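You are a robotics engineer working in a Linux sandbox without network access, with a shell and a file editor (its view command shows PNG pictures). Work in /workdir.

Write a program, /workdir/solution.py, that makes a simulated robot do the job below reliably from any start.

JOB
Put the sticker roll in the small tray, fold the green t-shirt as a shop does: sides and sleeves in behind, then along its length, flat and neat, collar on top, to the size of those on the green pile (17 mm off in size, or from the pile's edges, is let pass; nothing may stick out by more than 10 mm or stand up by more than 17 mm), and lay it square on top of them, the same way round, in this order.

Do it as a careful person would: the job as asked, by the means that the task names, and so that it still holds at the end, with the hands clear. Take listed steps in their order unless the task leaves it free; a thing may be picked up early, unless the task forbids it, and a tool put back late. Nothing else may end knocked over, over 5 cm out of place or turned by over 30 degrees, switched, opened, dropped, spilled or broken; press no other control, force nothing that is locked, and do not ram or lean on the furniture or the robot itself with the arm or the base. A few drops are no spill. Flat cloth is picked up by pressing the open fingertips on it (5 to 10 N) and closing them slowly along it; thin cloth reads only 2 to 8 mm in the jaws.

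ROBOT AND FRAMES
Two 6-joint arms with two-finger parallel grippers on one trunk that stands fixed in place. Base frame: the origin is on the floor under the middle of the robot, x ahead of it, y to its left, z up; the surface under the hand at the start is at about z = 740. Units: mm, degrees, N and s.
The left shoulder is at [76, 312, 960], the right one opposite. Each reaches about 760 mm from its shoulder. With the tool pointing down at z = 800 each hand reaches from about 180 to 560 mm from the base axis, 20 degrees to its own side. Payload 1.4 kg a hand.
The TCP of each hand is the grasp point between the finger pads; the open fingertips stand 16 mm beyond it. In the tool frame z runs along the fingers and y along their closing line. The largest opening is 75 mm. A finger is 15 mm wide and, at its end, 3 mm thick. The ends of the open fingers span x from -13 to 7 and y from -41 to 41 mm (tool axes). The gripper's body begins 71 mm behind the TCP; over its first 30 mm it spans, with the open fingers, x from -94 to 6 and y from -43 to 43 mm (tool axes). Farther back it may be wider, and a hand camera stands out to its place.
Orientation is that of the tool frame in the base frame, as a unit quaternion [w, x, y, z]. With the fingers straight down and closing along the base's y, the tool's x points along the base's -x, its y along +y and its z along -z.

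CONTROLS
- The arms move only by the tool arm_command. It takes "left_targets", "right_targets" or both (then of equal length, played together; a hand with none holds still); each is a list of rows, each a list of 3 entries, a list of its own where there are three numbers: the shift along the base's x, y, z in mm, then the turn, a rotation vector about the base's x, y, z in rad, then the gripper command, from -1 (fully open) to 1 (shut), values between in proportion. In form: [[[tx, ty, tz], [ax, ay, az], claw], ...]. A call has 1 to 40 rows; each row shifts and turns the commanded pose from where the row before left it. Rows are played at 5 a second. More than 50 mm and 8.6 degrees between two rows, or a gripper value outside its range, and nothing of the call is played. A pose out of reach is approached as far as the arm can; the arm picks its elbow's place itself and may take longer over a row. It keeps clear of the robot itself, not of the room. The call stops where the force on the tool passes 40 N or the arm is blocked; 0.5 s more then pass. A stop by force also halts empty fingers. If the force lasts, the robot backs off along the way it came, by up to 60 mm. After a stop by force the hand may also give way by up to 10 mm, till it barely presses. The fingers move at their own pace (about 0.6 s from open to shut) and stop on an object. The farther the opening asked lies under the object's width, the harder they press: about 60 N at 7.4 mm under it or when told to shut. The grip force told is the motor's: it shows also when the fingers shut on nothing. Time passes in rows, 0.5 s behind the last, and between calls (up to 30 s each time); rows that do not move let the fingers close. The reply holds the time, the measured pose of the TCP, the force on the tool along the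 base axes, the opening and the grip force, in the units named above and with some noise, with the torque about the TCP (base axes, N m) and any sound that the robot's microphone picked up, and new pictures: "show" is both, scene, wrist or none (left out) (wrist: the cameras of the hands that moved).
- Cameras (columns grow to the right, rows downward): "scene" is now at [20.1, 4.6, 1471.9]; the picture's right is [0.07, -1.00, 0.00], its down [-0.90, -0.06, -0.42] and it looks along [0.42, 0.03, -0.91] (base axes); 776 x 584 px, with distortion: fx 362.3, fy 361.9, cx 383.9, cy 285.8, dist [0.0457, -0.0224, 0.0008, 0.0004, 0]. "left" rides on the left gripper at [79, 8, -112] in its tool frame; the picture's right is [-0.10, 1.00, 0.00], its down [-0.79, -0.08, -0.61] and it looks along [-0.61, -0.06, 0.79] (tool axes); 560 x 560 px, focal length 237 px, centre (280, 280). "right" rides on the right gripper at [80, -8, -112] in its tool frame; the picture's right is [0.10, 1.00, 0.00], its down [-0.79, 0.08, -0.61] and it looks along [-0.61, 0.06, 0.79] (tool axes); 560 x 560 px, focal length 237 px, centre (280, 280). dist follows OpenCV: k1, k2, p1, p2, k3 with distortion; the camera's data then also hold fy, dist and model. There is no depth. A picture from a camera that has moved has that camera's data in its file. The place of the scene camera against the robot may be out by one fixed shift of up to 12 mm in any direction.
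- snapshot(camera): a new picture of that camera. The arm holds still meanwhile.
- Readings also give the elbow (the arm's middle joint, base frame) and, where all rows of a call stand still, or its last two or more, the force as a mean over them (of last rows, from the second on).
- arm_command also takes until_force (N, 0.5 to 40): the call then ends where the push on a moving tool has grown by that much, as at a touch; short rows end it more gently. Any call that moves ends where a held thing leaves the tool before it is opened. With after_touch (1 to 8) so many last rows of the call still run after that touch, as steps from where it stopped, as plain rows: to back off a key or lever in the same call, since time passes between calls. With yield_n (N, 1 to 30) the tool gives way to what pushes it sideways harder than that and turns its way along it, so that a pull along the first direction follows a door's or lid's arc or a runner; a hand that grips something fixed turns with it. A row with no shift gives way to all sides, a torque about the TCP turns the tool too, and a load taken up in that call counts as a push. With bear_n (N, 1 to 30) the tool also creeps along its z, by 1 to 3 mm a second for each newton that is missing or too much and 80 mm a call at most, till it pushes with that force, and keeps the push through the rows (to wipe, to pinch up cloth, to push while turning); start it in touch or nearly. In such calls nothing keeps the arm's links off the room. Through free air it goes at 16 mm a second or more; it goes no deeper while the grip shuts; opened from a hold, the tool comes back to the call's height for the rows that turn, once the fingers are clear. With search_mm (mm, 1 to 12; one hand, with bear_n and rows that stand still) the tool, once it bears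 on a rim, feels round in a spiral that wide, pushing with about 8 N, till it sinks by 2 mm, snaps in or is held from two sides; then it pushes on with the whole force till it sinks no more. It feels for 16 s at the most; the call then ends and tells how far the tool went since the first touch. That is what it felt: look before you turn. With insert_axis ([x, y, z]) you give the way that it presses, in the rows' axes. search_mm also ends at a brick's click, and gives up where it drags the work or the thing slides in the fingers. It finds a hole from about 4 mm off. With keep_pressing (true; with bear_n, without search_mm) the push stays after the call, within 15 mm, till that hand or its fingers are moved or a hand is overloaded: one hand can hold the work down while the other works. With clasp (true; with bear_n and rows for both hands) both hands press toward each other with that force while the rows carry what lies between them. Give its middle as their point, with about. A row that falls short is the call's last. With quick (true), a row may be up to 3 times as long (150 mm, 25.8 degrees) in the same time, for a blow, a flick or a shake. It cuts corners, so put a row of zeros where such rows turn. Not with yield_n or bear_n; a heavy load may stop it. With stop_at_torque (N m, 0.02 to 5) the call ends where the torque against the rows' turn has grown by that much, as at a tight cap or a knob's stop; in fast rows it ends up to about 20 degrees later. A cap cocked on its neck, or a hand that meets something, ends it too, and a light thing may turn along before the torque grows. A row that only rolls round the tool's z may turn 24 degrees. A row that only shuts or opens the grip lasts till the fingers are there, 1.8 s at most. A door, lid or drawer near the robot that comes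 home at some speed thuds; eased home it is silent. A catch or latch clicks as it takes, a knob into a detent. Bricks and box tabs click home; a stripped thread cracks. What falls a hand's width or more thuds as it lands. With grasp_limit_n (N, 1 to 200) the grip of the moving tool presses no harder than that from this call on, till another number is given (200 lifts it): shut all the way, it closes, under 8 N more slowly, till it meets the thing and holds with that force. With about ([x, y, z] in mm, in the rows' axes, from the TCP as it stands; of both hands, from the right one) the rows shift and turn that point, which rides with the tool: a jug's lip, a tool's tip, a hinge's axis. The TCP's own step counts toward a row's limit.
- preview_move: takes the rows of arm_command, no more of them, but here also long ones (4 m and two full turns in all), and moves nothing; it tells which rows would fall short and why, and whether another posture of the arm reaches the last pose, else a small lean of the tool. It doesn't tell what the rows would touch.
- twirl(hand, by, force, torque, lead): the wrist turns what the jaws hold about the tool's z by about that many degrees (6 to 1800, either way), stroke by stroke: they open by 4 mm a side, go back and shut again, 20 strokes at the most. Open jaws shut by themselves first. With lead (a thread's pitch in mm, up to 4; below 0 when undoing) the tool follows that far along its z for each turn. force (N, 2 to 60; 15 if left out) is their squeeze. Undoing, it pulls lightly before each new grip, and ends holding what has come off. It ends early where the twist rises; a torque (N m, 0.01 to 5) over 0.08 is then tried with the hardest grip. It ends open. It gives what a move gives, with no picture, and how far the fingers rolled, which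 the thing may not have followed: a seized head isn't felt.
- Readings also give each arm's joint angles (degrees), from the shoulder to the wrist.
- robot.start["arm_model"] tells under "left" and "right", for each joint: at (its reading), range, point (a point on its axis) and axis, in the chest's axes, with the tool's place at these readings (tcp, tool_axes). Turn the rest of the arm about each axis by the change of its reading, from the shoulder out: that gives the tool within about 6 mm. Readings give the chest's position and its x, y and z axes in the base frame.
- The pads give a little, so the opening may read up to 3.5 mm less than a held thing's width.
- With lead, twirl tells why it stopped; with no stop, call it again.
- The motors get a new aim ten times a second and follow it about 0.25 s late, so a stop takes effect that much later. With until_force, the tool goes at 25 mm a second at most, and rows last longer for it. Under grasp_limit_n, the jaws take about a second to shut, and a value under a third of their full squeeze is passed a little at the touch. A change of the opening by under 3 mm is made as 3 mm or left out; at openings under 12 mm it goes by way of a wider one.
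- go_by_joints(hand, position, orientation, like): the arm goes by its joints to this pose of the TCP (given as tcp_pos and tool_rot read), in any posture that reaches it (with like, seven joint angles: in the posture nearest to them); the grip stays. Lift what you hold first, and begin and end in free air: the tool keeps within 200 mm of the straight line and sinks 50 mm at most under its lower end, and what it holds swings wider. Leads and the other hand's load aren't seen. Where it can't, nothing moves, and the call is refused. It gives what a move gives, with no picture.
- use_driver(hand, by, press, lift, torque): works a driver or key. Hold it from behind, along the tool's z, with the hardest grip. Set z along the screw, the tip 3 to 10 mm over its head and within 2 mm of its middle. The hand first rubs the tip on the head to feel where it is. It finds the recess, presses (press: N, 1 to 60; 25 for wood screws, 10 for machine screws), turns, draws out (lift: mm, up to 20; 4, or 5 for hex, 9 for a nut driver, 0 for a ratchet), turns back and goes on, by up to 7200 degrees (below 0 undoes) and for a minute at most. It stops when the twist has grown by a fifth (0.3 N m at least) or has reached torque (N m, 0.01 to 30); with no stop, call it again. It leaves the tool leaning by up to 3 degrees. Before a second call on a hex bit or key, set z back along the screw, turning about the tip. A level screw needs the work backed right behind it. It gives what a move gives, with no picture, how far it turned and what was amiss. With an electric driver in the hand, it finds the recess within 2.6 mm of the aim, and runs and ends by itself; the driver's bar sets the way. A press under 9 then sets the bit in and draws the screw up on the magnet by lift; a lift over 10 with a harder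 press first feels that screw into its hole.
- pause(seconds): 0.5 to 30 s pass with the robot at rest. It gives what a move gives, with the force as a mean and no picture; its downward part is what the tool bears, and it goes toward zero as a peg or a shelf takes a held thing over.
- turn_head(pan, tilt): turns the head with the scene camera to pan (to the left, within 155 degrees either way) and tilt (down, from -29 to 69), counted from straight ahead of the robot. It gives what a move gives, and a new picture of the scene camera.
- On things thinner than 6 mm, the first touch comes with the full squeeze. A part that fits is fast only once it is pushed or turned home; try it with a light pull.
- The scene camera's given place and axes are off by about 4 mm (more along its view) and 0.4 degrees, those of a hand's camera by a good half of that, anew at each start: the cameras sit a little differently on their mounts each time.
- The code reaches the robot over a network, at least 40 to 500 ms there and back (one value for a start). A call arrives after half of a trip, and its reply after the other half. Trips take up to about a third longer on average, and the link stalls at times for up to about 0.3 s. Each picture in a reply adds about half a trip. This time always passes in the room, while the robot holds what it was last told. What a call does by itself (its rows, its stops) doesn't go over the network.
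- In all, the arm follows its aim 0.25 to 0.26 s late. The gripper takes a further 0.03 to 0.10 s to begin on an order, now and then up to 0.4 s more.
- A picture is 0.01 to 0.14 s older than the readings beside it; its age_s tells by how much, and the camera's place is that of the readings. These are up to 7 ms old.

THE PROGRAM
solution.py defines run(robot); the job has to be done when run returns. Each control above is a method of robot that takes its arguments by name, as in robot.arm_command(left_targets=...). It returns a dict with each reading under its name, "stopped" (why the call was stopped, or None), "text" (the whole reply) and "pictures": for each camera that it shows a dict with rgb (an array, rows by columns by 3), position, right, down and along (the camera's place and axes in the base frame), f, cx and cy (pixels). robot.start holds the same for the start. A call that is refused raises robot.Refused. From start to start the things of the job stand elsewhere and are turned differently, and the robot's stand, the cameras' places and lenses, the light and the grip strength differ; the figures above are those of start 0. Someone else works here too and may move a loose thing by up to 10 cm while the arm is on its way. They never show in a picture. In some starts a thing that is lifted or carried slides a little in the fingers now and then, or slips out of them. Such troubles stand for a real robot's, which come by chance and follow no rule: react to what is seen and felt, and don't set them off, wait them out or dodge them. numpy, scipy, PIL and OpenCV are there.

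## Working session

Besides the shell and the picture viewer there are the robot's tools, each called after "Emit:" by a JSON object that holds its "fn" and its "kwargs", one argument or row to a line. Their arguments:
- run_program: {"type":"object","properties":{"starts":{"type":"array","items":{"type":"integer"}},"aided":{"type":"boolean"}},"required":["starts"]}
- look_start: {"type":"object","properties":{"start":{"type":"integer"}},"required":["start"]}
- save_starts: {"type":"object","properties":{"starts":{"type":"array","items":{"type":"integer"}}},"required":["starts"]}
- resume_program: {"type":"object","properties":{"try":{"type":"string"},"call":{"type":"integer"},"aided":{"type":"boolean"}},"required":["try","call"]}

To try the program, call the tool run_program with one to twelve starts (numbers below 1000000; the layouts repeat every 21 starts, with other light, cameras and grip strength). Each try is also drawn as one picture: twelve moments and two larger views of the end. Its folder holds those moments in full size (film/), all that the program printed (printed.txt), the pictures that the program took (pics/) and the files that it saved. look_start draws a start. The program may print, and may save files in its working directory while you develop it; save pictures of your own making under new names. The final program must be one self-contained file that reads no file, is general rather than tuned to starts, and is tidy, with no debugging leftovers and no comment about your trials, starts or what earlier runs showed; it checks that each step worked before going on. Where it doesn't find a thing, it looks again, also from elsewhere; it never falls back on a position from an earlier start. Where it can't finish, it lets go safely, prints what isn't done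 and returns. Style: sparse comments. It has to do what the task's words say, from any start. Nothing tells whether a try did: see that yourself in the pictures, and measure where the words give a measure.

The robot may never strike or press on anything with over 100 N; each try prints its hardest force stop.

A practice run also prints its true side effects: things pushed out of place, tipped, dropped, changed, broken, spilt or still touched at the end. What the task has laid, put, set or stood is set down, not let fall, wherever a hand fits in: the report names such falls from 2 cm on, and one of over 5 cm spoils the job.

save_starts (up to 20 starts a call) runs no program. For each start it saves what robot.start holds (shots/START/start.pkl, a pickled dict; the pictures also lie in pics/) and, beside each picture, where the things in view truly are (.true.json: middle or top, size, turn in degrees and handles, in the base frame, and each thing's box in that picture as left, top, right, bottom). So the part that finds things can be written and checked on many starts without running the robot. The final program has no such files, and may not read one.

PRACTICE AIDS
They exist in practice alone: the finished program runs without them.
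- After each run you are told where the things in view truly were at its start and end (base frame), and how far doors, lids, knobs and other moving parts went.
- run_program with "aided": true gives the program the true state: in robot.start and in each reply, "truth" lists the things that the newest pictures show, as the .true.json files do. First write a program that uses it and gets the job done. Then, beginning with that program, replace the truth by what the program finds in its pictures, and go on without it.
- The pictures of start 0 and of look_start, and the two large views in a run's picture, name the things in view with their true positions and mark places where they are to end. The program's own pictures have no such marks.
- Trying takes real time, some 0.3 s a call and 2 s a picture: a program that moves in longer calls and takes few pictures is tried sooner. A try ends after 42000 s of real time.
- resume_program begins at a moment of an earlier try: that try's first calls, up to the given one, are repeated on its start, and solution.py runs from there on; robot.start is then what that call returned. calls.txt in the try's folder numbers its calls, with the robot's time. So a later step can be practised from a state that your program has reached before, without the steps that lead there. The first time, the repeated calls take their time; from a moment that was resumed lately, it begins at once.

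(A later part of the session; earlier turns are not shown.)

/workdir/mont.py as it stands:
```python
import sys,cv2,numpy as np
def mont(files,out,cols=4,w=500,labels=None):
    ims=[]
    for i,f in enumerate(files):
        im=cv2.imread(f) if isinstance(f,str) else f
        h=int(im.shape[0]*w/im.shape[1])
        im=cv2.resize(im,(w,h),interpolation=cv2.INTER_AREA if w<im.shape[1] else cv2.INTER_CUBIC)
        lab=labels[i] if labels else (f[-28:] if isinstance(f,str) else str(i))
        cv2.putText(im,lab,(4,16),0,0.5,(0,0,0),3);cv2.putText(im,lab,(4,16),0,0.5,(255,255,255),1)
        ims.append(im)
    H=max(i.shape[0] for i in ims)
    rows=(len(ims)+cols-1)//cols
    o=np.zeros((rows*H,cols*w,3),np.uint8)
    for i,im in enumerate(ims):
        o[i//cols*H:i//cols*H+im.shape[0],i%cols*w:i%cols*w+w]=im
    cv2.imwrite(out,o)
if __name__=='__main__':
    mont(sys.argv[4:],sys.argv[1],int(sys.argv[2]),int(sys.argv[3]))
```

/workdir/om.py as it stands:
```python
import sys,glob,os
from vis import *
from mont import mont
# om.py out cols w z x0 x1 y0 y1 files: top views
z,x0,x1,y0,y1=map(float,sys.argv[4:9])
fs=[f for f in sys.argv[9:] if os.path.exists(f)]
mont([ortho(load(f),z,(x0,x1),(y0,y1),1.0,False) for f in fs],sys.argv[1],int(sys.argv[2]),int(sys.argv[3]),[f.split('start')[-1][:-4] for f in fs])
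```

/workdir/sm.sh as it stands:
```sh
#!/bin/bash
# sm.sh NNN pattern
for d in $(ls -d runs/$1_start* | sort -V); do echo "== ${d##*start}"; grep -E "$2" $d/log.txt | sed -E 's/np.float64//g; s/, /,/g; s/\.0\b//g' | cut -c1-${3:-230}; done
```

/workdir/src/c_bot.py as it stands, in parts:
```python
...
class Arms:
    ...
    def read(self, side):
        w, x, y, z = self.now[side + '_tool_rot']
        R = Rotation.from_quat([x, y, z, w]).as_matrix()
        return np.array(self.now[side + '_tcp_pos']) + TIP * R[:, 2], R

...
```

Emit:
{"fn": "run_program", "kwargs": {
  "starts": [0,1,2,3,4,5,6,7,8,9,17,13],
  "aided": true
}}

```text
start 0: the program ran to its end; ended at 200 s after 116 calls; force stops 0; side effects: none; picture: runs/021_start0/film.png
truly, at the start (base frame, mm): sticker roll middle [529.0, 326.0, 754.0], turned 89.0 degrees; green t-shirt middle [449.0, 51.0, 742.0], its own corners (two of the hem, then the upper outer ends) [[615.0, 283.0, 742.0], [282.0, 283.0, 742.0], [196.0, -63.0, 743.0], [701.0, -63.0, 743.0]], the middle of its top edge [448.0, -151.0, 742.0], 100% lying open; folded green t-shirt middle [395.0, -293.0, 771.0], turned -88.0 degrees; folded green t-shirt middle [396.0, -287.0, 750.0], turned -91.0 degrees; small tray middle [611.0, -279.0, 751.0], turned 167.0 degrees
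truly, at the end (base frame, mm): sticker roll middle [529.0, 326.0, 754.0], turned 89.0 degrees; prize dish top [611.0, -279.0, 744.0], turned 167.0 degrees; green t-shirt middle [387.0, -278.0, 796.0], its own corners (two of the hem, then the upper outer ends) [[457.0, -253.0, 799.0], [461.0, -270.0, 788.0], [434.0, -223.0, 800.0], [465.0, -325.0, 796.0]], the middle of its top edge [502.0, -284.0, 802.0], 27% lying open; folded green t-shirt middle [390.0, -276.0, 771.0], turned -88.0 degrees; folded green t-shirt middle [393.0, -271.0, 750.0], turned -89.0 degrees

start 1: the program ran to its end; ended at 170 s after 118 calls; force stops 0; side effects: prize pile was pushed out of place; picture: runs/021_start1/film.png
truly, at the start (base frame, mm): sticker roll middle [339.0, 261.0, 754.0], turned 170.0 degrees; prize dish top [627.0, -376.0, 744.0], turned -180.0 degrees; green t-shirt middle [427.0, -12.0, 742.0], its own corners (two of the hem, then the upper outer ends) [[577.0, 231.0, 742.0], [245.0, 208.0, 742.0], [184.0, -144.0, 743.0], [687.0, -109.0, 743.0]], the middle of its top edge [442.0, -214.0, 742.0], 100% lying open; folded green t-shirt middle [424.0, -375.0, 771.0], turned -83.0 degrees; folded green t-shirt middle [424.0, -367.0, 750.0], turned -86.0 degrees; small tray middle [627.0, -376.0, 751.0], turned -180.0 degrees
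truly, at the end (base frame, mm): sticker roll middle [339.0, 261.0, 754.0], turned 170.0 degrees; prize dish top [627.0, -376.0, 744.0], turned -180.0 degrees; green t-shirt middle [402.0, -272.0, 796.0], its own corners (two of the hem, then the upper outer ends) [[471.0, -231.0, 796.0], [495.0, -290.0, 786.0], [444.0, -219.0, 801.0], [456.0, -322.0, 800.0]], the middle of its top edge [516.0, -286.0, 783.0], 27% lying open; folded green t-shirt middle [407.0, -278.0, 771.0], turned -84.0 degrees; folded green t-shirt middle [409.0, -271.0, 750.0], turned -83.0 degrees

start 2: the program ran to its end; ended at 173 s after 121 calls; force stops 0; side effects: prize pile was pushed out of place; picture: runs/021_start2/film.png
truly, at the start (base frame, mm): sticker roll middle [323.0, 312.0, 754.0], turned 46.0 degrees; prize dish top [631.0, -318.0, 744.0], turned -166.0 degrees; green t-shirt middle [405.0, 5.0, 742.0], its own corners (two of the hem, then the upper outer ends) [[525.0, 264.0, 742.0], [198.0, 202.0, 742.0], [179.0, -155.0, 743.0], [675.0, -60.0, 743.0]], the middle of its top edge [443.0, -194.0, 742.0], 100% lying open; folded green t-shirt middle [423.0, -343.0, 771.0], turned -85.0 degrees; folded green t-shirt middle [421.0, -342.0, 750.0], turned -88.0 degrees
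truly, at the end (base frame, mm): sticker roll middle [323.0, 312.0, 754.0], turned 46.0 degrees; prize dish top [631.0, -318.0, 744.0], turned -166.0 degrees; green t-shirt middle [393.0, -274.0, 799.0], its own corners (two of the hem, then the upper outer ends) [[462.0, -248.0, 803.0], [489.0, -258.0, 786.0], [458.0, -223.0, 810.0], [423.0, -332.0, 791.0]], the middle of its top edge [491.0, -273.0, 797.0], 24% lying open; folded green t-shirt middle [400.0, -258.0, 771.0], turned -87.0 degrees; folded green t-shirt middle [401.0, -260.0, 750.0], turned -87.0 degrees

start 3: the program ran to its end; ended at 144 s after 105 calls; force stops 0; side effects: none; picture: runs/021_start3/film.png
truly, at the start (base frame, mm): sticker roll middle [402.0, 421.0, 754.0], turned 55.0 degrees; prize dish top [621.0, -303.0, 744.0], turned 170.0 degrees; green t-shirt middle [415.0, 85.0, 742.0], its own corners (two of the hem, then the upper outer ends) [[553.0, 335.0, 742.0], [222.0, 295.0, 742.0], [178.0, -59.0, 743.0], [679.0, 1.0, 743.0]], the middle of its top edge [439.0, -116.0, 742.0], 100% lying open; folded green t-shirt middle [406.0, -259.0, 771.0], turned -86.0 degrees; folded green t-shirt middle [405.0, -256.0, 750.0], turned -89.0 degrees; small tray middle [621.0, -303.0, 751.0], turned 170.0 degrees
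truly, at the end (base frame, mm): sticker roll middle [402.0, 421.0, 754.0], turned 55.0 degrees; prize dish top [621.0, -303.0, 744.0], turned 170.0 degrees; green t-shirt middle [399.0, -252.0, 793.0], its own corners (two of the hem, then the upper outer ends) [[488.0, -187.0, 795.0], [490.0, -273.0, 796.0], [458.0, -221.0, 789.0], [459.0, -285.0, 798.0]], the middle of its top edge [508.0, -259.0, 784.0], 29% lying open; folded green t-shirt middle [405.0, -258.0, 771.0], turned -87.0 degrees; folded green t-shirt middle [403.0, -255.0, 750.0], turned -89.0 degrees

start 4: the program ran to its end; ended at 149 s after 104 calls; force stops 0; side effects: none; picture: runs/021_start4/film.png
truly, at the start (base frame, mm): sticker roll middle [425.0, 365.0, 754.0], turned 29.0 degrees; prize dish top [601.0, -327.0, 744.0], turned 173.0 degrees; green t-shirt middle [439.0, 47.0, 742.0], its own corners (two of the hem, then the upper outer ends) [[610.0, 276.0, 742.0], [277.0, 282.0, 742.0], [185.0, -63.0, 743.0], [690.0, -72.0, 743.0]], the middle of its top edge [436.0, -156.0, 742.0], 100% lying open; folded green t-shirt middle [386.0, -316.0, 771.0], turned -77.0 degrees; folded green t-shirt middle [384.0, -309.0, 750.0], turned -80.0 degrees; small tray middle [601.0, -327.0, 751.0], turned 173.0 degrees
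truly, at the end (base frame, mm): sticker roll middle [425.0, 365.0, 754.0], turned 29.0 degrees; prize dish top [601.0, -327.0, 744.0], turned 173.0 degrees; green t-shirt middle [373.0, -317.0, 796.0], its own corners (two of the hem, then the upper outer ends) [[429.0, -255.0, 786.0], [462.0, -344.0, 787.0], [418.0, -282.0, 795.0], [458.0, -323.0, 793.0]], the middle of its top edge [493.0, -316.0, 783.0], 29% lying open; folded green t-shirt middle [384.0, -315.0, 771.0], turned -78.0 degrees; folded green t-shirt middle [383.0, -308.0, 750.0], turned -80.0 degrees

start 5: the program ran to its end; ended at 219 s after 115 calls; force stops 0; side effects: prize pile was pushed out of place; picture: runs/021_start5/film.png
truly, at the start (base frame, mm): sticker roll middle [315.0, 269.0, 754.0], turned -128.0 degrees; prize dish top [649.0, -321.0, 744.0], turned -179.0 degrees; green t-shirt middle [435.0, 8.0, 742.0], its own corners (two of the hem, then the upper outer ends) [[566.0, 261.0, 742.0], [237.0, 214.0, 742.0], [201.0, -141.0, 743.0], [701.0, -70.0, 743.0]], the middle of its top edge [463.0, -193.0, 742.0], 100% lying open; folded green t-shirt middle [443.0, -347.0, 771.0], turned -85.0 degrees; folded green t-shirt middle [441.0, -345.0, 750.0], turned -88.0 degrees; small tray middle [649.0, -321.0, 751.0], turned -179.0 degrees
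truly, at the end (base frame, mm): sticker roll middle [315.0, 269.0, 754.0], turned -128.0 degrees; prize dish top [649.0, -321.0, 744.0], turned -179.0 degrees; green t-shirt middle [420.0, -253.0, 797.0], its own corners (two of the hem, then the upper outer ends) [[506.0, -205.0, 789.0], [501.0, -325.0, 801.0], [463.0, -198.0, 796.0], [485.0, -282.0, 802.0]], the middle of its top edge [528.0, -242.0, 783.0], 26% lying open; folded green t-shirt middle [419.0, -250.0, 771.0], turned -87.0 degrees; folded green t-shirt middle [422.0, -249.0, 750.0], turned -86.0 degrees

start 6: the program ran to its end; ended at 186 s after 118 calls; force stops 0; side effects: prize pile was pushed out of place; picture: runs/021_start6/film.png
truly, at the start (base frame, mm): sticker roll middle [437.0, 368.0, 754.0], turned -34.0 degrees; prize dish top [658.0, -340.0, 744.0], turned -178.0 degrees; green t-shirt middle [444.0, 15.0, 742.0], its own corners (two of the hem, then the upper outer ends) [[584.0, 264.0, 742.0], [253.0, 228.0, 742.0], [206.0, -126.0, 743.0], [707.0, -71.0, 743.0]], the middle of its top edge [466.0, -186.0, 742.0], 100% lying open; folded green t-shirt middle [451.0, -349.0, 771.0], turned -84.0 degrees; folded green t-shirt middle [451.0, -344.0, 750.0], turned -86.0 degrees
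truly, at the end (base frame, mm): sticker roll middle [437.0, 368.0, 754.0], turned -34.0 degrees; prize dish top [658.0, -340.0, 744.0], turned -178.0 degrees; green t-shirt middle [410.0, -260.0, 798.0], its own corners (two of the hem, then the upper outer ends) [[489.0, -210.0, 790.0], [478.0, -256.0, 790.0], [464.0, -240.0, 785.0], [449.0, -312.0, 800.0]], the middle of its top edge [523.0, -247.0, 783.0], 26% lying open; folded green t-shirt middle [427.0, -258.0, 771.0], turned -85.0 degrees; folded green t-shirt middle [429.0, -253.0, 750.0], turned -84.0 degrees

start 7: the program ran to its end; ended at 169 s after 102 calls; force stops 0; side effects: none; picture: runs/021_start7/film.png
truly, at the start (base frame, mm): sticker roll middle [441.0, 458.0, 754.0], turned 69.0 degrees; prize dish top [636.0, -193.0, 744.0], turned -175.0 degrees; green t-shirt middle [416.0, 119.0, 742.0], its own corners (two of the hem, then the upper outer ends) [[547.0, 372.0, 742.0], [217.0, 324.0, 742.0], [183.0, -31.0, 743.0], [682.0, 42.0, 743.0]], the middle of its top edge [445.0, -82.0, 742.0], 100% lying open; folded green t-shirt middle [423.0, -240.0, 771.0], turned -70.0 degrees; folded green t-shirt middle [421.0, -232.0, 750.0], turned -72.0 degrees; small tray middle [636.0, -193.0, 751.0], turned -175.0 degrees
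truly, at the end (base frame, mm): sticker roll middle [441.0, 458.0, 754.0], turned 69.0 degrees; prize dish top [636.0, -193.0, 744.0], turned -175.0 degrees; green t-shirt middle [411.0, -233.0, 795.0], its own corners (two of the hem, then the upper outer ends) [[474.0, -151.0, 784.0], [517.0, -251.0, 788.0], [455.0, -202.0, 791.0], [482.0, -263.0, 809.0]], the middle of its top edge [518.0, -216.0, 783.0], 29% lying open; folded green t-shirt middle [416.0, -238.0, 771.0], turned -73.0 degrees; folded green t-shirt middle [416.0, -229.0, 750.0], turned -74.0 degrees

start 8: the program ran to its end; ended at 163 s after 119 calls; force stops 0; side effects: prize pile was pushed out of place; picture: runs/021_start8/film.png
truly, at the start (base frame, mm): sticker roll middle [394.0, 363.0, 754.0], turned -121.0 degrees; prize dish top [657.0, -303.0, 744.0], turned -180.0 degrees; green t-shirt middle [455.0, 59.0, 742.0], its own corners (two of the hem, then the upper outer ends) [[603.0, 303.0, 742.0], [271.0, 277.0, 742.0], [212.0, -75.0, 743.0], [715.0, -36.0, 743.0]], the middle of its top edge [470.0, -143.0, 742.0], 100% lying open; folded green t-shirt middle [450.0, -291.0, 771.0], turned -91.0 degrees; folded green t-shirt middle [448.0, -290.0, 750.0], turned -94.0 degrees; small tray middle [657.0, -303.0, 751.0], turned -180.0 degrees
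truly, at the end (base frame, mm): sticker roll middle [394.0, 363.0, 754.0], turned -121.0 degrees; prize dish top [657.0, -303.0, 744.0], turned -180.0 degrees; green t-shirt middle [427.0, -251.0, 801.0], its own corners (two of the hem, then the upper outer ends) [[490.0, -192.0, 783.0], [508.0, -292.0, 783.0], [488.0, -213.0, 785.0], [486.0, -285.0, 817.0]], the middle of its top edge [539.0, -261.0, 792.0], 25% lying open; folded green t-shirt middle [440.0, -237.0, 771.0], turned -91.0 degrees; folded green t-shirt middle [440.0, -235.0, 750.0], turned -91.0 degrees

start 9: the program ran to its end; ended at 212 s after 117 calls; force stops 0; side effects: prize pile was pushed out of place; picture: runs/021_start9/film.png
truly, at the start (base frame, mm): sticker roll middle [525.0, 240.0, 754.0], turned -62.0 degrees; prize dish top [646.0, -423.0, 744.0], turned -176.0 degrees; green t-shirt middle [422.0, -74.0, 742.0], its own corners (two of the hem, then the upper outer ends) [[554.0, 179.0, 742.0], [224.0, 132.0, 742.0], [188.0, -223.0, 743.0], [688.0, -152.0, 743.0]], the middle of its top edge [450.0, -275.0, 742.0], 100% lying open; folded green t-shirt middle [437.0, -443.0, 771.0], turned -81.0 degrees; folded green t-shirt middle [437.0, -437.0, 750.0], turned -84.0 degrees; footstool leg middle [567.0, 572.0, 619.0], turned -176.0 degrees; small tray middle [646.0, -423.0, 751.0], turned -176.0 degrees
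truly, at the end (base frame, mm): sticker roll middle [525.0, 240.0, 754.0], turned -62.0 degrees; prize dish top [646.0, -423.0, 744.0], turned -176.0 degrees; green t-shirt middle [415.0, -294.0, 793.0], its own corners (two of the hem, then the upper outer ends) [[491.0, -233.0, 787.0], [504.0, -311.0, 786.0], [488.0, -281.0, 784.0], [492.0, -312.0, 797.0]], the middle of its top edge [531.0, -303.0, 782.0], 30% lying open; folded green t-shirt middle [415.0, -292.0, 771.0], turned -81.0 degrees; folded green t-shirt middle [415.0, -285.0, 750.0], turned -80.0 degrees

start 17: the program ran to its end; ended at 184 s after 117 calls; force stops 0; side effects: none; picture: runs/021_start17/film.png
truly, at the start (base frame, mm): sticker roll middle [498.0, 348.0, 754.0], turned -116.0 degrees; prize dish top [597.0, -317.0, 744.0], turned 174.0 degrees; green t-shirt middle [438.0, 66.0, 742.0], its own corners (two of the hem, then the upper outer ends) [[613.0, 291.0, 742.0], [280.0, 304.0, 742.0], [181.0, -39.0, 743.0], [685.0, -59.0, 743.0]], the middle of its top edge [430.0, -137.0, 742.0], 100% lying open; folded green t-shirt middle [383.0, -299.0, 771.0], turned -109.0 degrees; folded green t-shirt middle [382.0, -298.0, 750.0], turned -112.0 degrees; small tray middle [597.0, -317.0, 751.0], turned 174.0 degrees
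truly, at the end (base frame, mm): sticker roll middle [498.0, 348.0, 754.0], turned -116.0 degrees; prize dish top [597.0, -317.0, 744.0], turned 174.0 degrees; green t-shirt middle [387.0, -262.0, 794.0], its own corners (two of the hem, then the upper outer ends) [[480.0, -246.0, 787.0], [466.0, -306.0, 787.0], [468.0, -264.0, 792.0], [426.0, -326.0, 804.0]], the middle of its top edge [494.0, -286.0, 783.0], 28% lying open; folded green t-shirt middle [394.0, -262.0, 771.0], turned -108.0 degrees; folded green t-shirt middle [393.0, -267.0, 750.0], turned -107.0 degrees

start 13: the program ran to its end; ended at 185 s after 117 calls; force stops 0; side effects: none; picture: runs/021_start13/film.png
truly, at the start (base frame, mm): sticker roll middle [349.0, 299.0, 754.0], turned -109.0 degrees; green t-shirt middle [421.0, 31.0, 742.0], its own corners (two of the hem, then the upper outer ends) [[559.0, 281.0, 742.0], [228.0, 241.0, 742.0], [184.0, -113.0, 743.0], [686.0, -53.0, 743.0]], the middle of its top edge [446.0, -171.0, 742.0], 100% lying open; folded green t-shirt middle [437.0, -323.0, 771.0], turned -86.0 degrees; folded green t-shirt middle [435.0, -319.0, 750.0], turned -89.0 degrees; small tray middle [639.0, -322.0, 751.0], turned -177.0 degrees
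truly, at the end (base frame, mm): sticker roll middle [349.0, 299.0, 754.0], turned -109.0 degrees; prize dish top [639.0, -322.0, 744.0], turned -177.0 degrees; green t-shirt middle [429.0, -291.0, 799.0], its own corners (two of the hem, then the upper outer ends) [[496.0, -256.0, 792.0], [507.0, -322.0, 785.0], [516.0, -284.0, 786.0], [497.0, -332.0, 804.0]], the middle of its top edge [530.0, -310.0, 785.0], 26% lying open; folded green t-shirt middle [428.0, -274.0, 771.0], turned -85.0 degrees; folded green t-shirt middle [430.0, -271.0, 750.0], turned -85.0 degrees
```

```bash
cd /workdir; python3 sum.py 021 | sed 's/lay_roll 45 lay_open 24//; s/mid_open 60//'; python3 om.py pics/m3.png 4 390 795 220 600 -460 -70 $(ls runs/021_start*/map3.png | sort -V)
```

```text
0  inset 22 cants (0 0)  tent 16 tuft 54 alternate 0 
   a 3.8/4.2 w[261,254,254] sp-38 len441 own[126,-97,-13,167] top771 b 3.8/3.4 w[165,157,161,161,174] sp0 len431 own[4,-38,43,-65] top765 
   c 6.8/6.5 d 6.8/6.8 END top 825 [[-100,-86],[100,-94],[104,77],[-105,72]] own [[68,21],[71,4],[46,51],[73,-52]] neck [112,-12] centre [-3,-2]  lack0 prev0 short0
1  inset 22 cants (8 0)  tent 28 tuft 62 alternate 0 
   a 4.1/3.3 w[245,244,246] sp-44 len440 own[113,-72,-16,172] top764 b 4.1/3.7 w[172,162,162,160,168] sp-2 len431 own[20,-36,42,-63] top764 
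   c 5.5/5.2 d 6.7/7.0 END top 821 [[-107,-66],[96,-97],[110,79],[-100,92]] own [[69,40],[86,-21],[43,55],[44,-49]] neck [108,-19] centre [-4,6]  lack0 prev0 short0
2  inset 32 cants (0 8)  tent 16 tuft 54 alternate 0 
   a 3.8/3.4 w[251,249,249] sp-44 len449 own[122,-68,2,178] top761 b 3.5/3.4 w[167,159,155,154,158] sp-7 len438 own[20,-20,62,-50] top766 
   c 7.1/5.3 d 7.5/7.6 END top 831 [[82,-111],[77,66],[-108,58],[-90,-93]] own [[62,7],[89,-5],[60,32],[19,-75]] neck [90,-20] centre [-8,-16]  lack0 prev3 short0
3  inset 32 cants (0 0)  tent 28 tuft 62 alternate 0 
   a 3.1/2.5 w[233,245,249] sp-34 len441 own[114,-79,-1,204] top766 b 3.1/3.7 w[179,174,176,177,185] sp1 len431 own[38,-26,49,-48] top761 
   c 5.9/4.7 d 6.8/6.8 END top 816 [[86,-109],[93,101],[-103,95],[-105,-88]] own [[87,67],[84,-19],[55,34],[53,-30]] neck [103,-6] centre [-6,6]  lack0 prev0 short0
4  inset 22 cants (8 0)  tent 28 tuft 42 alternate 0 z2 11 
   a 3.9/3.9 w[246,246,250] sp-35 len441 own[118,-64,-14,162] top768 b 2.7/3.5 w[172,168,167,165,166] sp3 len432 own[16,-26,49,-47] top766 
   c 6.6/6.6 d 8.6/7.0 END top 818 [[-120,-69],[91,-102],[104,76],[-105,86]] own [[56,49],[70,-45],[40,25],[71,-23]] neck [106,-24] centre [-11,0]  lack1 prev0 short0
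5  inset 22 cants (0 8)  tent 42 tuft 54 alternate 0 z2 11 
   a 4.1/3.3 w[249,247,251] sp-41 len448 own[129,-66,8,185] top763 b 3.3/3.3 w[165,162,164,165,170] sp-3 len439 own[24,-16,65,-37] top762 
   c 6.7/5.2 d 7.8/7.0 END top 824 [[-89,-86],[110,-74],[88,99],[-105,69]] own [[89,40],[78,-79],[47,50],[64,-35]] neck [109,2] centre [1,-3]  lack0 prev0 short0
6  inset 32 cants (0 0)  tent 28 tuft 42 alternate 0 z2 11 
   a 4.0/4.0 w[246,245,247] sp-37 len447 own[124,-64,17,174] top767 b 3.2/3.5 w[167,164,162,158,162] sp4 len438 own[24,-24,79,-44] top762 
   c 6.5/6.9 d 7.2/7.3 END top 822 [[-109,-84],[94,-87],[89,82],[-120,71]] own [[66,42],[51,-2],[38,15],[17,-56]] neck [97,3] centre [-17,-1]  lack0 prev3 short0
7  inset 32 cants (8 0)  tent 42 tuft 54 alternate 0 z2 11 
   a 3.1/4.1 w[242,246,252] sp-37 len442 own[125,-74,10,170] top764 b 3.9/3.6 w[177,168,165,164,169] sp-2 len431 own[35,-33,58,-59] top762 
   c 6.8/6.3 d 6.3/6.8 END top 815 [[-106,-66],[92,-103],[104,91],[-104,91]] own [[81,66],[93,-42],[48,23],[56,-43]] neck [104,-9] centre [-3,6]  lack0 prev0 short0
8  inset 22 cants (0 8)  tent 34 tuft 46 alternate 1 z2 13 
   a 4.2/3.8 w[243,245,249] sp-38 len444 own[120,-56,18,181] top767 b 2.4/3.5 w[166,166,162,163,170] sp-10 len430 own[16,-20,60,-57] top777 
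   c 3.1/6.3 d 8.4 d 5.9 END top 834 [[89,-103],[80,75],[-116,61],[-104,-89]] own [[49,46],[69,-54],[48,25],[47,-47]] neck [99,-22] centre [-13,-14]  lack0 prev0 short0
9  inset 22 cants (0 0)  tent 48 tuft 58 alternate 1 z2 13 
   a 3.9/3.5 w[254,251,252] sp-39 len439 own[119,-78,-2,156] top772 b 3.1/3.1 w[165,162,164,166,172] sp-2 len428 own[3,-28,45,-59] top762 
   c 6.2/6.2 d 7.0 d 6.6 END top 814 [[85,-120],[117,78],[-94,91],[-111,-66]] own [[84,46],[85,-33],[74,-1],[73,-32]] neck [113,-29] centre [0,-2]  lack0 prev0 short0
13  inset 32 cants (0 8)  tent 48 tuft 58 alternate 1 z2 13 
   a 3.0/3.5 w[247,250,252] sp-37 len443 own[117,-90,-8,170] top764 b 2.3/3.9 w[168,160,158,161,165] sp-11 len431 own[3,-34,39,-62] top777 
   c 3.5/6.9 d 10.6 d 4.4 END top 830 [[72,-129],[101,59],[-85,80],[-104,-58]] own [[69,12],[75,-55],[87,-18],[64,-64]] neck [98,-45] centre [0,-17]  lack0 prev0 short0
17  inset 32 cants (8 0)  tent 34 tuft 46 alternate 1 z2 13 
   a 3.6/3.9 w[244,248,254] sp-31 len450 own[123,-64,6,168] top769 b 3.8/3.3 w[169,168,170,169,178] sp4 len440 own[27,-19,56,-48] top764 
   c 6.9/6.5 d 6.9 d 6.9 END top 812 [[97,-100],[85,102],[-116,75],[-96,-86]] own [[77,42],[82,-20],[71,21],[50,-51]] neck [103,8] centre [-7,-2]  lack0 prev0 short0
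```

View /workdir/pics/m3.png

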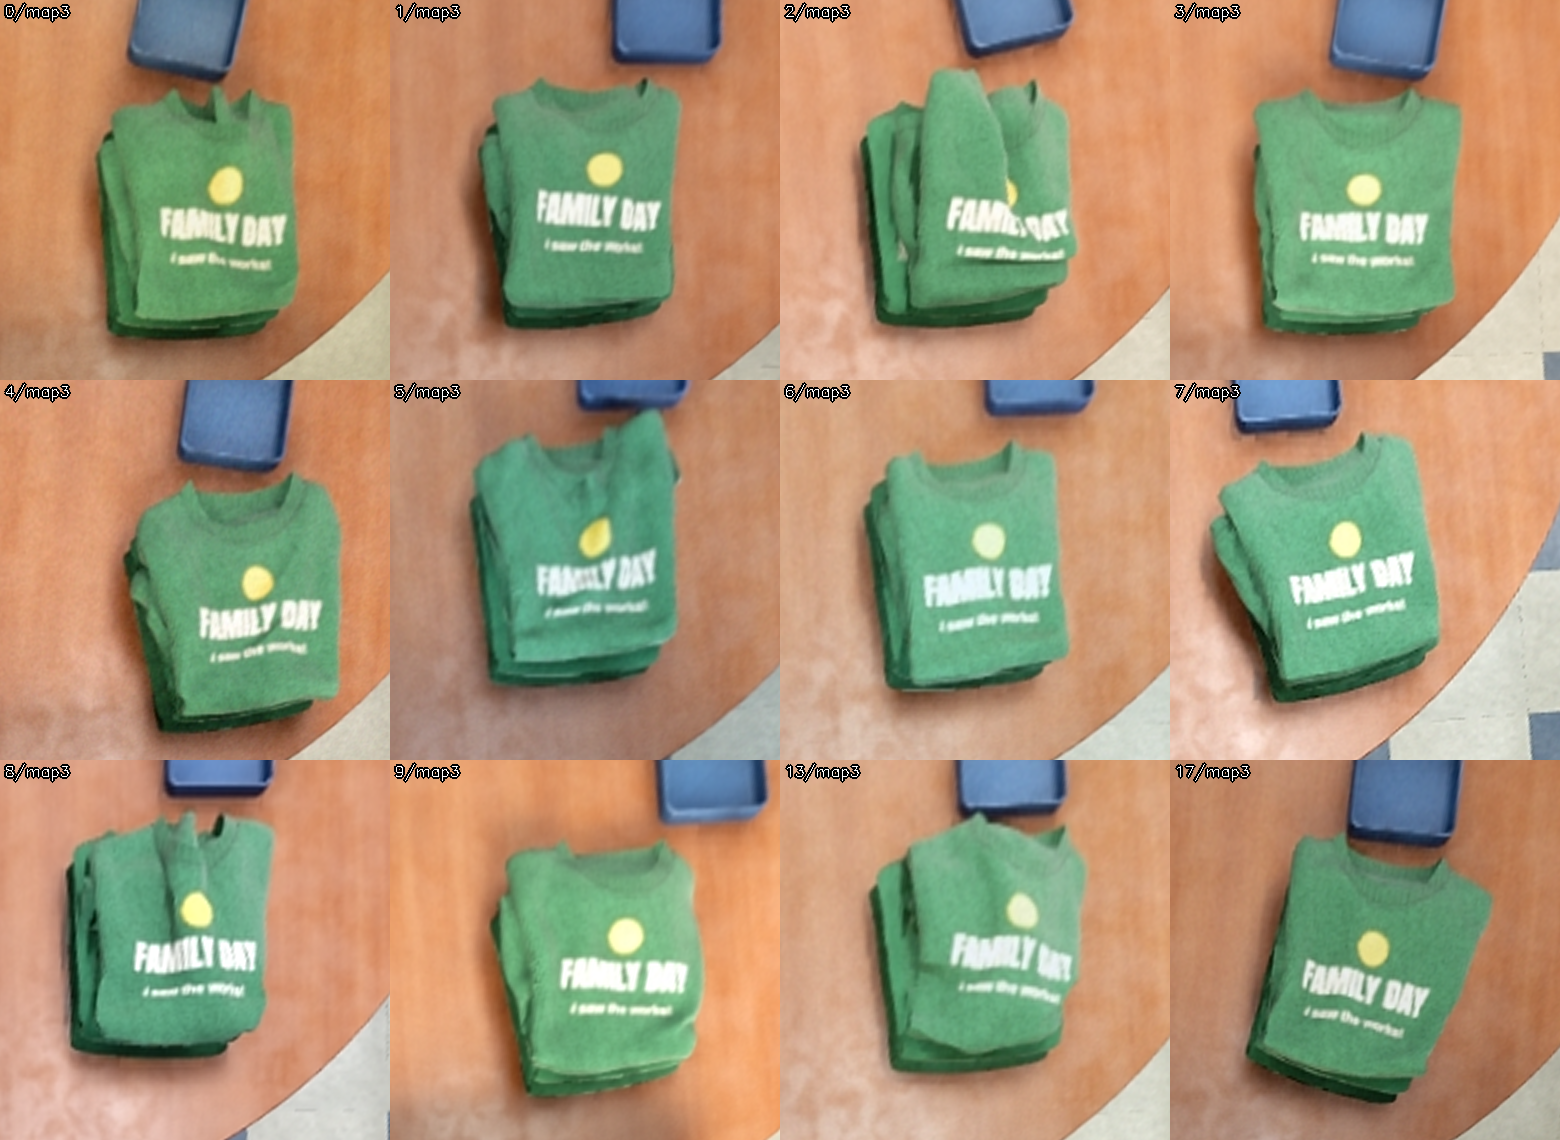

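```bash
cd /workdir && ./sm.sh 021 '^PACK down' | grep -v "^$" | paste - - - | sed 's/PACK down//g' | cut -c1-330; python3 om.py pics/a.png 6 260 795 220 600 -460 -70 $(for k in 0 1 2 3 4 5 6 7 8 9 13 17; do echo runs/021_start$k/d_down0_scene.png runs/021_start$k/d_down1_scene.png; done)
```

```text
== 0	 top 831 [[-99,-79],[-92,72],[93,-104],[106,68]] own [[67,12],[60,-7],[48,41],[64,-65]] neck [110,-25]	 top 831 [[-97,-81],[-91,71],[97,-97],[96,79]] own [[67,16],[71,-2],[45,47],[71,-57]] neck [111,-19]
== 1	 top 838 [[-89,-74],[-82,80],[94,-110],[113,58]] own [[55,13],[87,-34],[44,44],[33,-67]] neck [108,-39]	 top 838 [[-89,-74],[-86,83],[89,-113],[112,67]] own [[71,30],[88,-32],[46,45],[44,-59]] neck [109,-31]
== 2	 top 835 [[-91,-72],[-91,64],[72,-112],[100,44]] own [[69,23],[83,0],[60,44],[14,-61]] neck [92,-26]	 top 835 [[-92,-69],[-86,66],[73,-107],[101,45]] own [[63,11],[86,0],[62,38],[14,-64]] neck [90,-12]
== 3	 top 837 [[-81,-84],[-80,93],[97,-105],[104,98]] own [[93,63],[80,-24],[67,31],[52,-34]] neck [107,-7]	 top 837 [[-81,-84],[-78,92],[98,-105],[104,101]] own [[98,66],[93,-20],[65,34],[61,-29]] neck [112,-7]
== 4	 top 837 [[-110,-65],[-85,77],[90,-111],[110,62]] own [[61,38],[65,-29],[50,16],[69,-40]] neck [109,-33]	 top 836 [[-109,-66],[-88,78],[92,-108],[105,71]] own [[58,45],[73,-47],[41,21],[73,-27]] neck [107,-28]
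== 5	 top 833 [[-90,-67],[-97,80],[101,-58],[81,103]] own [[86,47],[64,-67],[27,50],[48,-34]] neck [103,10]	 top 826 [[-91,-65],[-95,80],[97,-71],[87,104]] own [[85,46],[69,-71],[42,57],[59,-27]] neck [104,8]
== 6	 top 831 [[-93,-69],[-102,74],[100,-84],[97,84]] own [[66,49],[73,-5],[53,20],[22,-48]] neck [106,2]	 top 831 [[-94,-69],[-104,75],[96,-87],[99,83]] own [[74,46],[58,0],[45,19],[22,-51]] neck [106,3]
== 7	 top 836 [[-95,-55],[-86,93],[90,-101],[105,86]] own [[62,50],[93,-33],[59,31],[36,-57]] neck [107,-13]	 top 834 [[-94,-56],[-89,95],[88,-101],[103,94]] own [[81,69],[91,-39],[47,27],[54,-40]] neck [103,-6]
== 8	 top 842 [[-83,-82],[-88,78],[99,-91],[88,78]] own [[66,29],[71,-60],[62,34],[46,-51]] neck [108,-20]	 top 836 [[-81,-80],[-85,78],[91,-102],[89,77]] own [[57,46],[75,-55],[55,26],[52,-46]] neck [108,-21]
== 9	 top 844 [[-67,-72],[-70,82],[102,-129],[133,67]] own [[100,36],[95,-45],[96,-10],[84,-52]] neck [129,-38]	 top 843 [[-59,-84],[-69,82],[103,-129],[133,68]] own [[101,37],[103,-43],[91,-10],[90,-41]] neck [130,-38]
== 13	 top 838 [[-73,-62],[-62,81],[82,-135],[114,57]] own [[80,12],[70,-65],[100,-26],[66,-66]] neck [115,-53]	 top 839 [[-77,-63],[-58,78],[84,-133],[111,57]] own [[79,10],[85,-59],[96,-22],[73,-67]] neck [113,-43]
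== 17	 top 831 [[-79,-76],[-100,83],[90,-94],[84,96]] own [[68,35],[60,-2],[57,37],[39,-54]] neck [99,10]	 top 833 [[-83,-77],[-105,81],[90,-99],[83,103]] own [[74,43],[78,-18],[68,22],[44,-49]] neck [99,10]
```

View /workdir/pics/a.png

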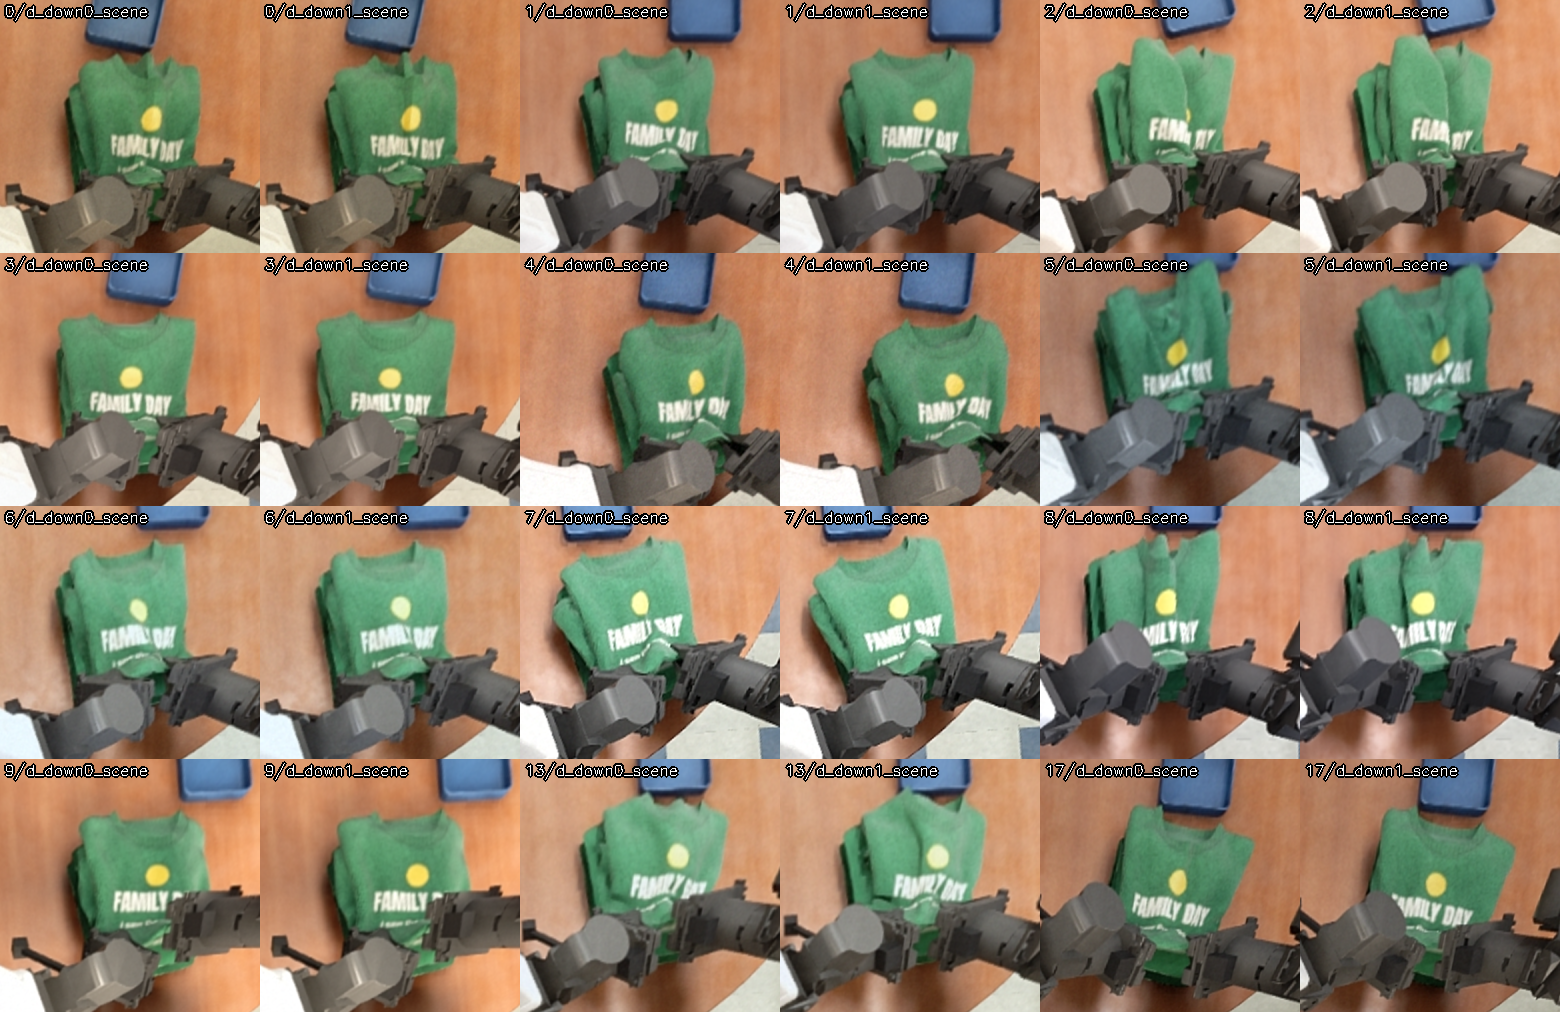

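```bash
cd /workdir; python3 om.py pics/m2.png 12 130 748 190 700 -130 150 $(ls runs/021_start*/map2.png | sort -V); python3 mont.py pics/a.png 6 260 $(for k in 0 2 5 3; do for n in d_around_left d_held_left d_held_right d_hang_left d_hang_right d_over_right; do echo runs/021_start$k/$n.png; done; done); python3 - <<'E'
import cv2,numpy as np
a=cv2.imread('/workdir/pics/a.png');b=cv2.imread('/workdir/pics/m2.png')
cv2.imwrite('/workdir/pics/a.png',np.vstack([b[:,:a.shape[1]],a]))
E
```

```text
(no output)
```

View /workdir/pics/a.png

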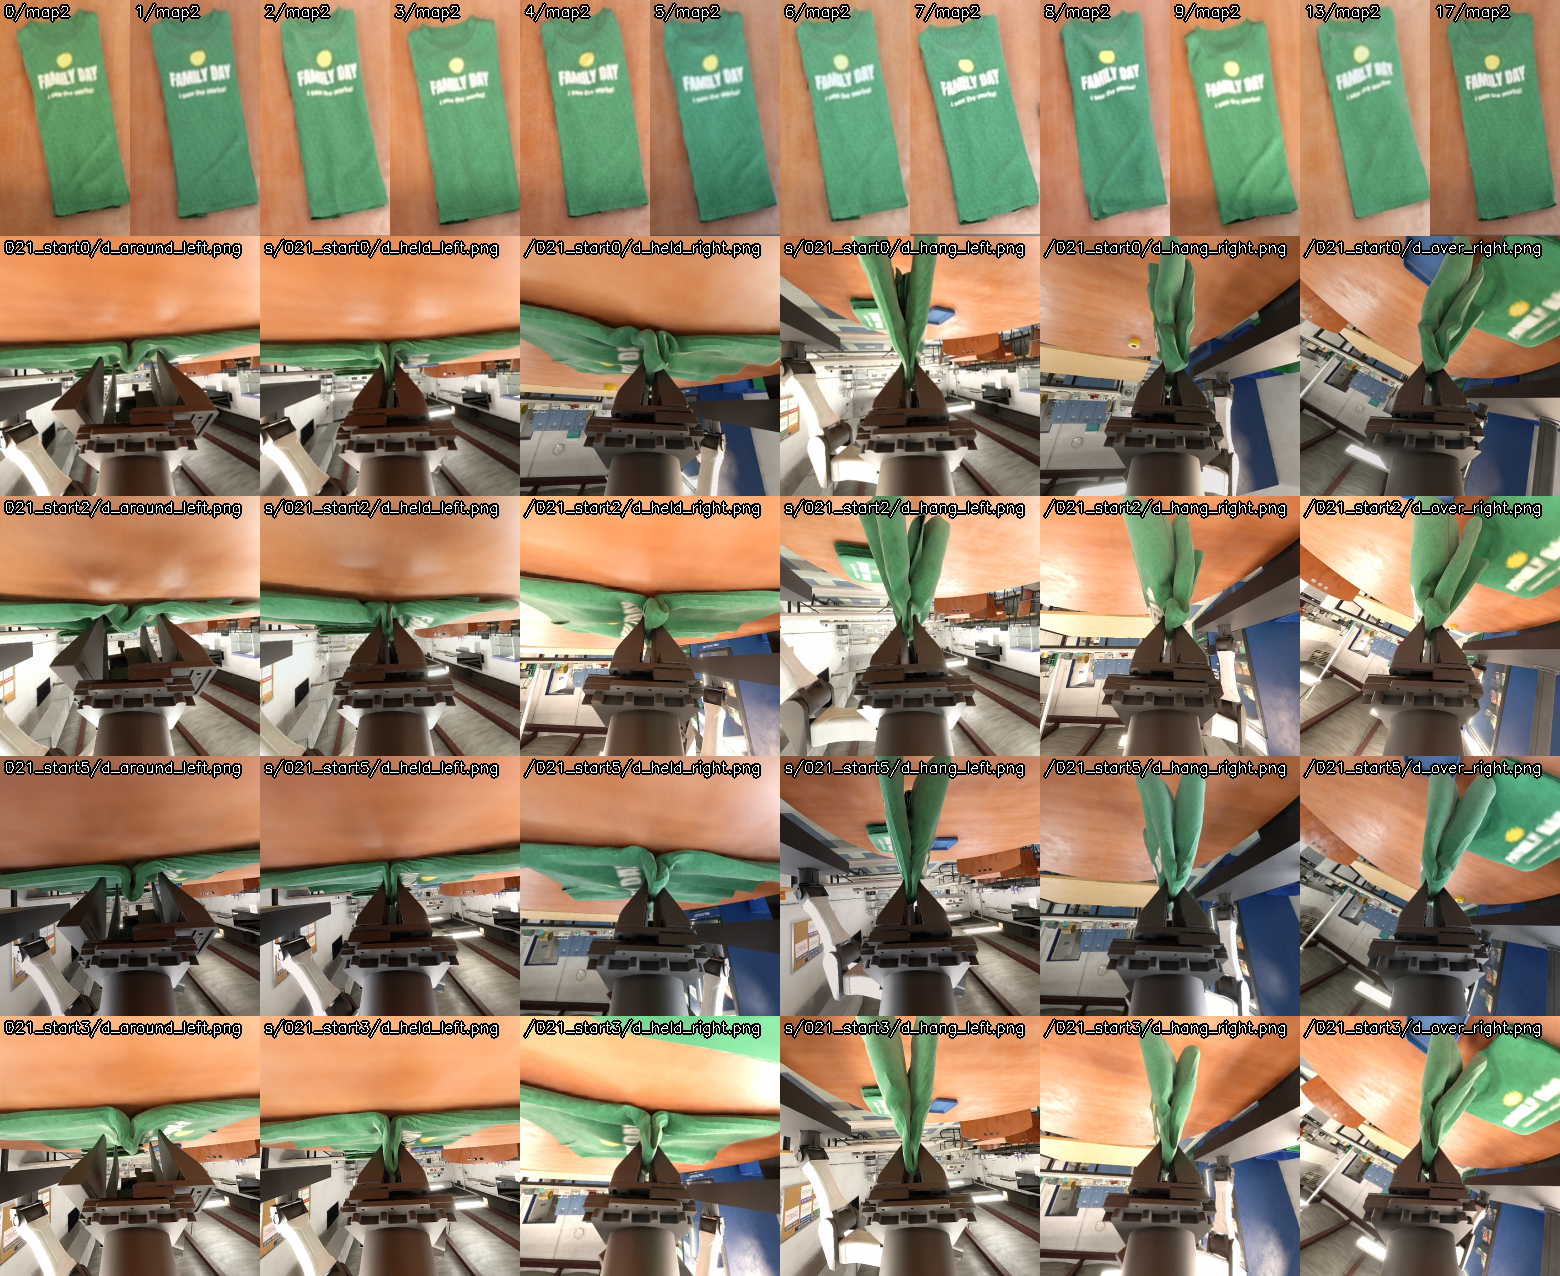

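```bash
cd /workdir && cat > hang.py <<'E'
import sys,glob,re,ast,numpy as np
for d in sorted(glob.glob('runs/%s_*'%sys.argv[1]),key=lambda d:int(re.findall(r'\d+',d)[-1])):
    T=re.sub(r'np\.float64\(([^)]*)\)',r'\1',open(d+'/log.txt').read()).split('\n')
    try:
        i=[k for k,l in enumerate(T) if l.startswith('TRUTH hang')][0]
    except IndexError: continue
    st=[l for l in T if l.startswith('STRIP strip')][-1]
    h=np.radians(float(re.findall(r'\] (-?\d+) \[\[',st)[0])); u=np.array([np.cos(h),np.sin(h)]); v=np.array([-u[1],u[0]])
    own0=np.array(ast.literal_eval(re.findall(r'own (\[\[.*\]\])',st)[0])); n0=ast.literal_eval(re.findall(r'neck (\[.*?\])',st)[0])
    l=[l for l in T[:i] if l.startswith(' t')][-1]
    L,R=[np.array(ast.literal_eval(re.findall(c+r' (\[.*?\])',l)[0]),float) for c in 'LR']
    m=(L+R)/2
    own=np.array(ast.literal_eval(re.findall(r'own (\[\[.*?\]\])',T[i])[0]))-m; neck=np.array(ast.literal_eval(re.findall(r'neck (\[.*?\])',T[i])[0]))-m
    top=float(T[i].split()[3])-m[2]
    f=lambda p:[int(round(x)) for x in (p[:2]@u,p[:2]@v,p[2])]
    print(d.split('start')[1].rjust(2),'sep',f(L-R),'top',int(top),'hem',f(own[0]),f(own[1]),'dhem %d'%((own[0]+own[1])[:2]@v/2-own0[:2,1].mean()),'open %d'%((own[0]-own[1])[:2]@v-own0[0,1]+own0[1,1]),'neck',f(neck),'dneck %d'%(neck[:2]@v-n0[1]),l[l.index("[('"):].strip(),*[re.sub(r"\.0|[ ']|left|right",'',x[8:]) for x in T if x.startswith('PINCH d')])
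E
python3 hang.py 021; python3 mont.py pics/a.png 4 390 runs/021_start{0,2,3,5}/d_hang_scene.png
```

```text
 0 sep [2, 68, -1] top 44 hem [-39, 20, -150] [-19, -8, -154] dhem 23 open -13 neck [40, -37, -166] dneck -30 [('l', 106, 49, -1), ('r', -79, 33, 0)] [(,[1,-2,3],[1,-4,3],6.8),(,[2,1,3],[5,4,3],6.8)]
 1 sep [-3, 63, 8] top 50 hem [-50, 23, -148] [-18, -21, -149] dhem 9 open -12 neck [50, -28, -163] dneck -18 [('l', 103, 53, -2), ('r', -82, 40, 1)] [(,[1,-3,2],[4,-5,3],6.7),(,[1,-0,1],[6,3,1],7)]
 2 sep [-2, 70, -2] top 42 hem [-22, 28, -164] [-18, -1, -165] dhem 13 open -11 neck [-2, -26, -154] dneck -17 [('l', 121, 51, -2), ('r', -83, 35, 2)] [(,[1,-2,3],[2,-2,3],7.5),(,[1,-1,2],[6,4,3],7.6)]
 3 sep [0, 81, 1] top 54 hem [-8, 60, -152] [-8, -30, -156] dhem 8 open 26 neck [22, -11, -162] dneck -17 [('l', 101, 45, -1), ('r', -81, 30, 0)] [(,[3,-3,3],[3,-6,3],6.8),(,[2,1,2],[4,3,1],6.8)]
 4 sep [-1, 70, 7] top 36 hem [-52, 34, -152] [-14, -29, -170] dhem 7 open 21 neck [23, -10, -192] dneck -12 [('l', 99, 52, 0), ('r', -107, 40, 3)] [(,[1,-1,10],8.6),(,[-0,-3,6],7)]
 5 sep [1, 80, -3] top 39 hem [-18, 38, -168] [-31, -69, -176] dhem -19 open 66 neck [8, -2, -178] dneck -8 [('l', 103, 48, 0), ('r', -81, 30, 1)] [(,[-6,6,6],7.8),(,[-2,-6,8],7)]
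 6 sep [2, 79, -3] top 41 hem [-27, 38, -166] [-11, -23, -160] dhem 7 open 13 neck [20, -14, -176] dneck -27 [('l', 113, 47, 1), ('r', -82, 33, 0)] [(,[-3,3,6],7.2),(,[-2,-6,4],7.3)]
 7 sep [-1, 75, 2] top 48 hem [-36, 47, -158] [-3, -18, -164] dhem 13 open -2 neck [36, -3, -173] dneck -5 [('l', 106, 54, -1), ('r', -79, 38, 1)] [(,[-4,6,5],6.3),(,[-1,-6,5],6.8)]
 8 sep [0, 79, 3] top 47 hem [-23, 18, -160] [-34, -52, -178] dhem -15 open 34 neck [46, -16, -174] dneck -8 [('l', 95, 47, -1), ('r', -81, 32, 0)] [(,[1,-6,11],8.4)] [(,[-7,5,7],5.9)]
 9 sep [2, 72, -3] top 49 hem [-7, 49, -152] [-9, -24, -160] dhem 24 open 41 neck [18, -22, -184] dneck -15 [('l', 101, 43, -1), ('r', -54, 36, -8)] [(,[-0,0,15],7)] [(,[-2,0,11],6.6)]
13 sep [6, 64, 3] top 54 hem [-22, 24, -142] [-45, -53, -170] dhem 1 open 40 neck [26, -44, -168] dneck -22 [('l', 107, 46, 0), ('r', -51, 32, -11)] [(,[-1,-1,13],10.6)] [(,[0,2,12],4.4)]
17 sep [-4, 79, 6] top 46 hem [-50, 32, -161] [-22, -11, -175] dhem 6 open -3 neck [14, 0, -182] dneck -9 [('l', 100, 49, 0), ('r', -69, 39, -3)] [(,[-1,-4,12],6.9)] [(,[-4,4,9],6.9)]
```

```bash
cd /workdir && python3 - <<'E'
import cv2
from mont import mont
fs=['runs/021_start%d/d_hang_scene.png'%k for k in (0,1,2,3,4,5,6,7,8,9,13,17)]
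mont([cv2.imread(f)[120:270,330:480] for f in fs],'pics/a.png',6,260,[f.split('start')[1][:2] for f in fs])
E
```

```text
(no output)
```

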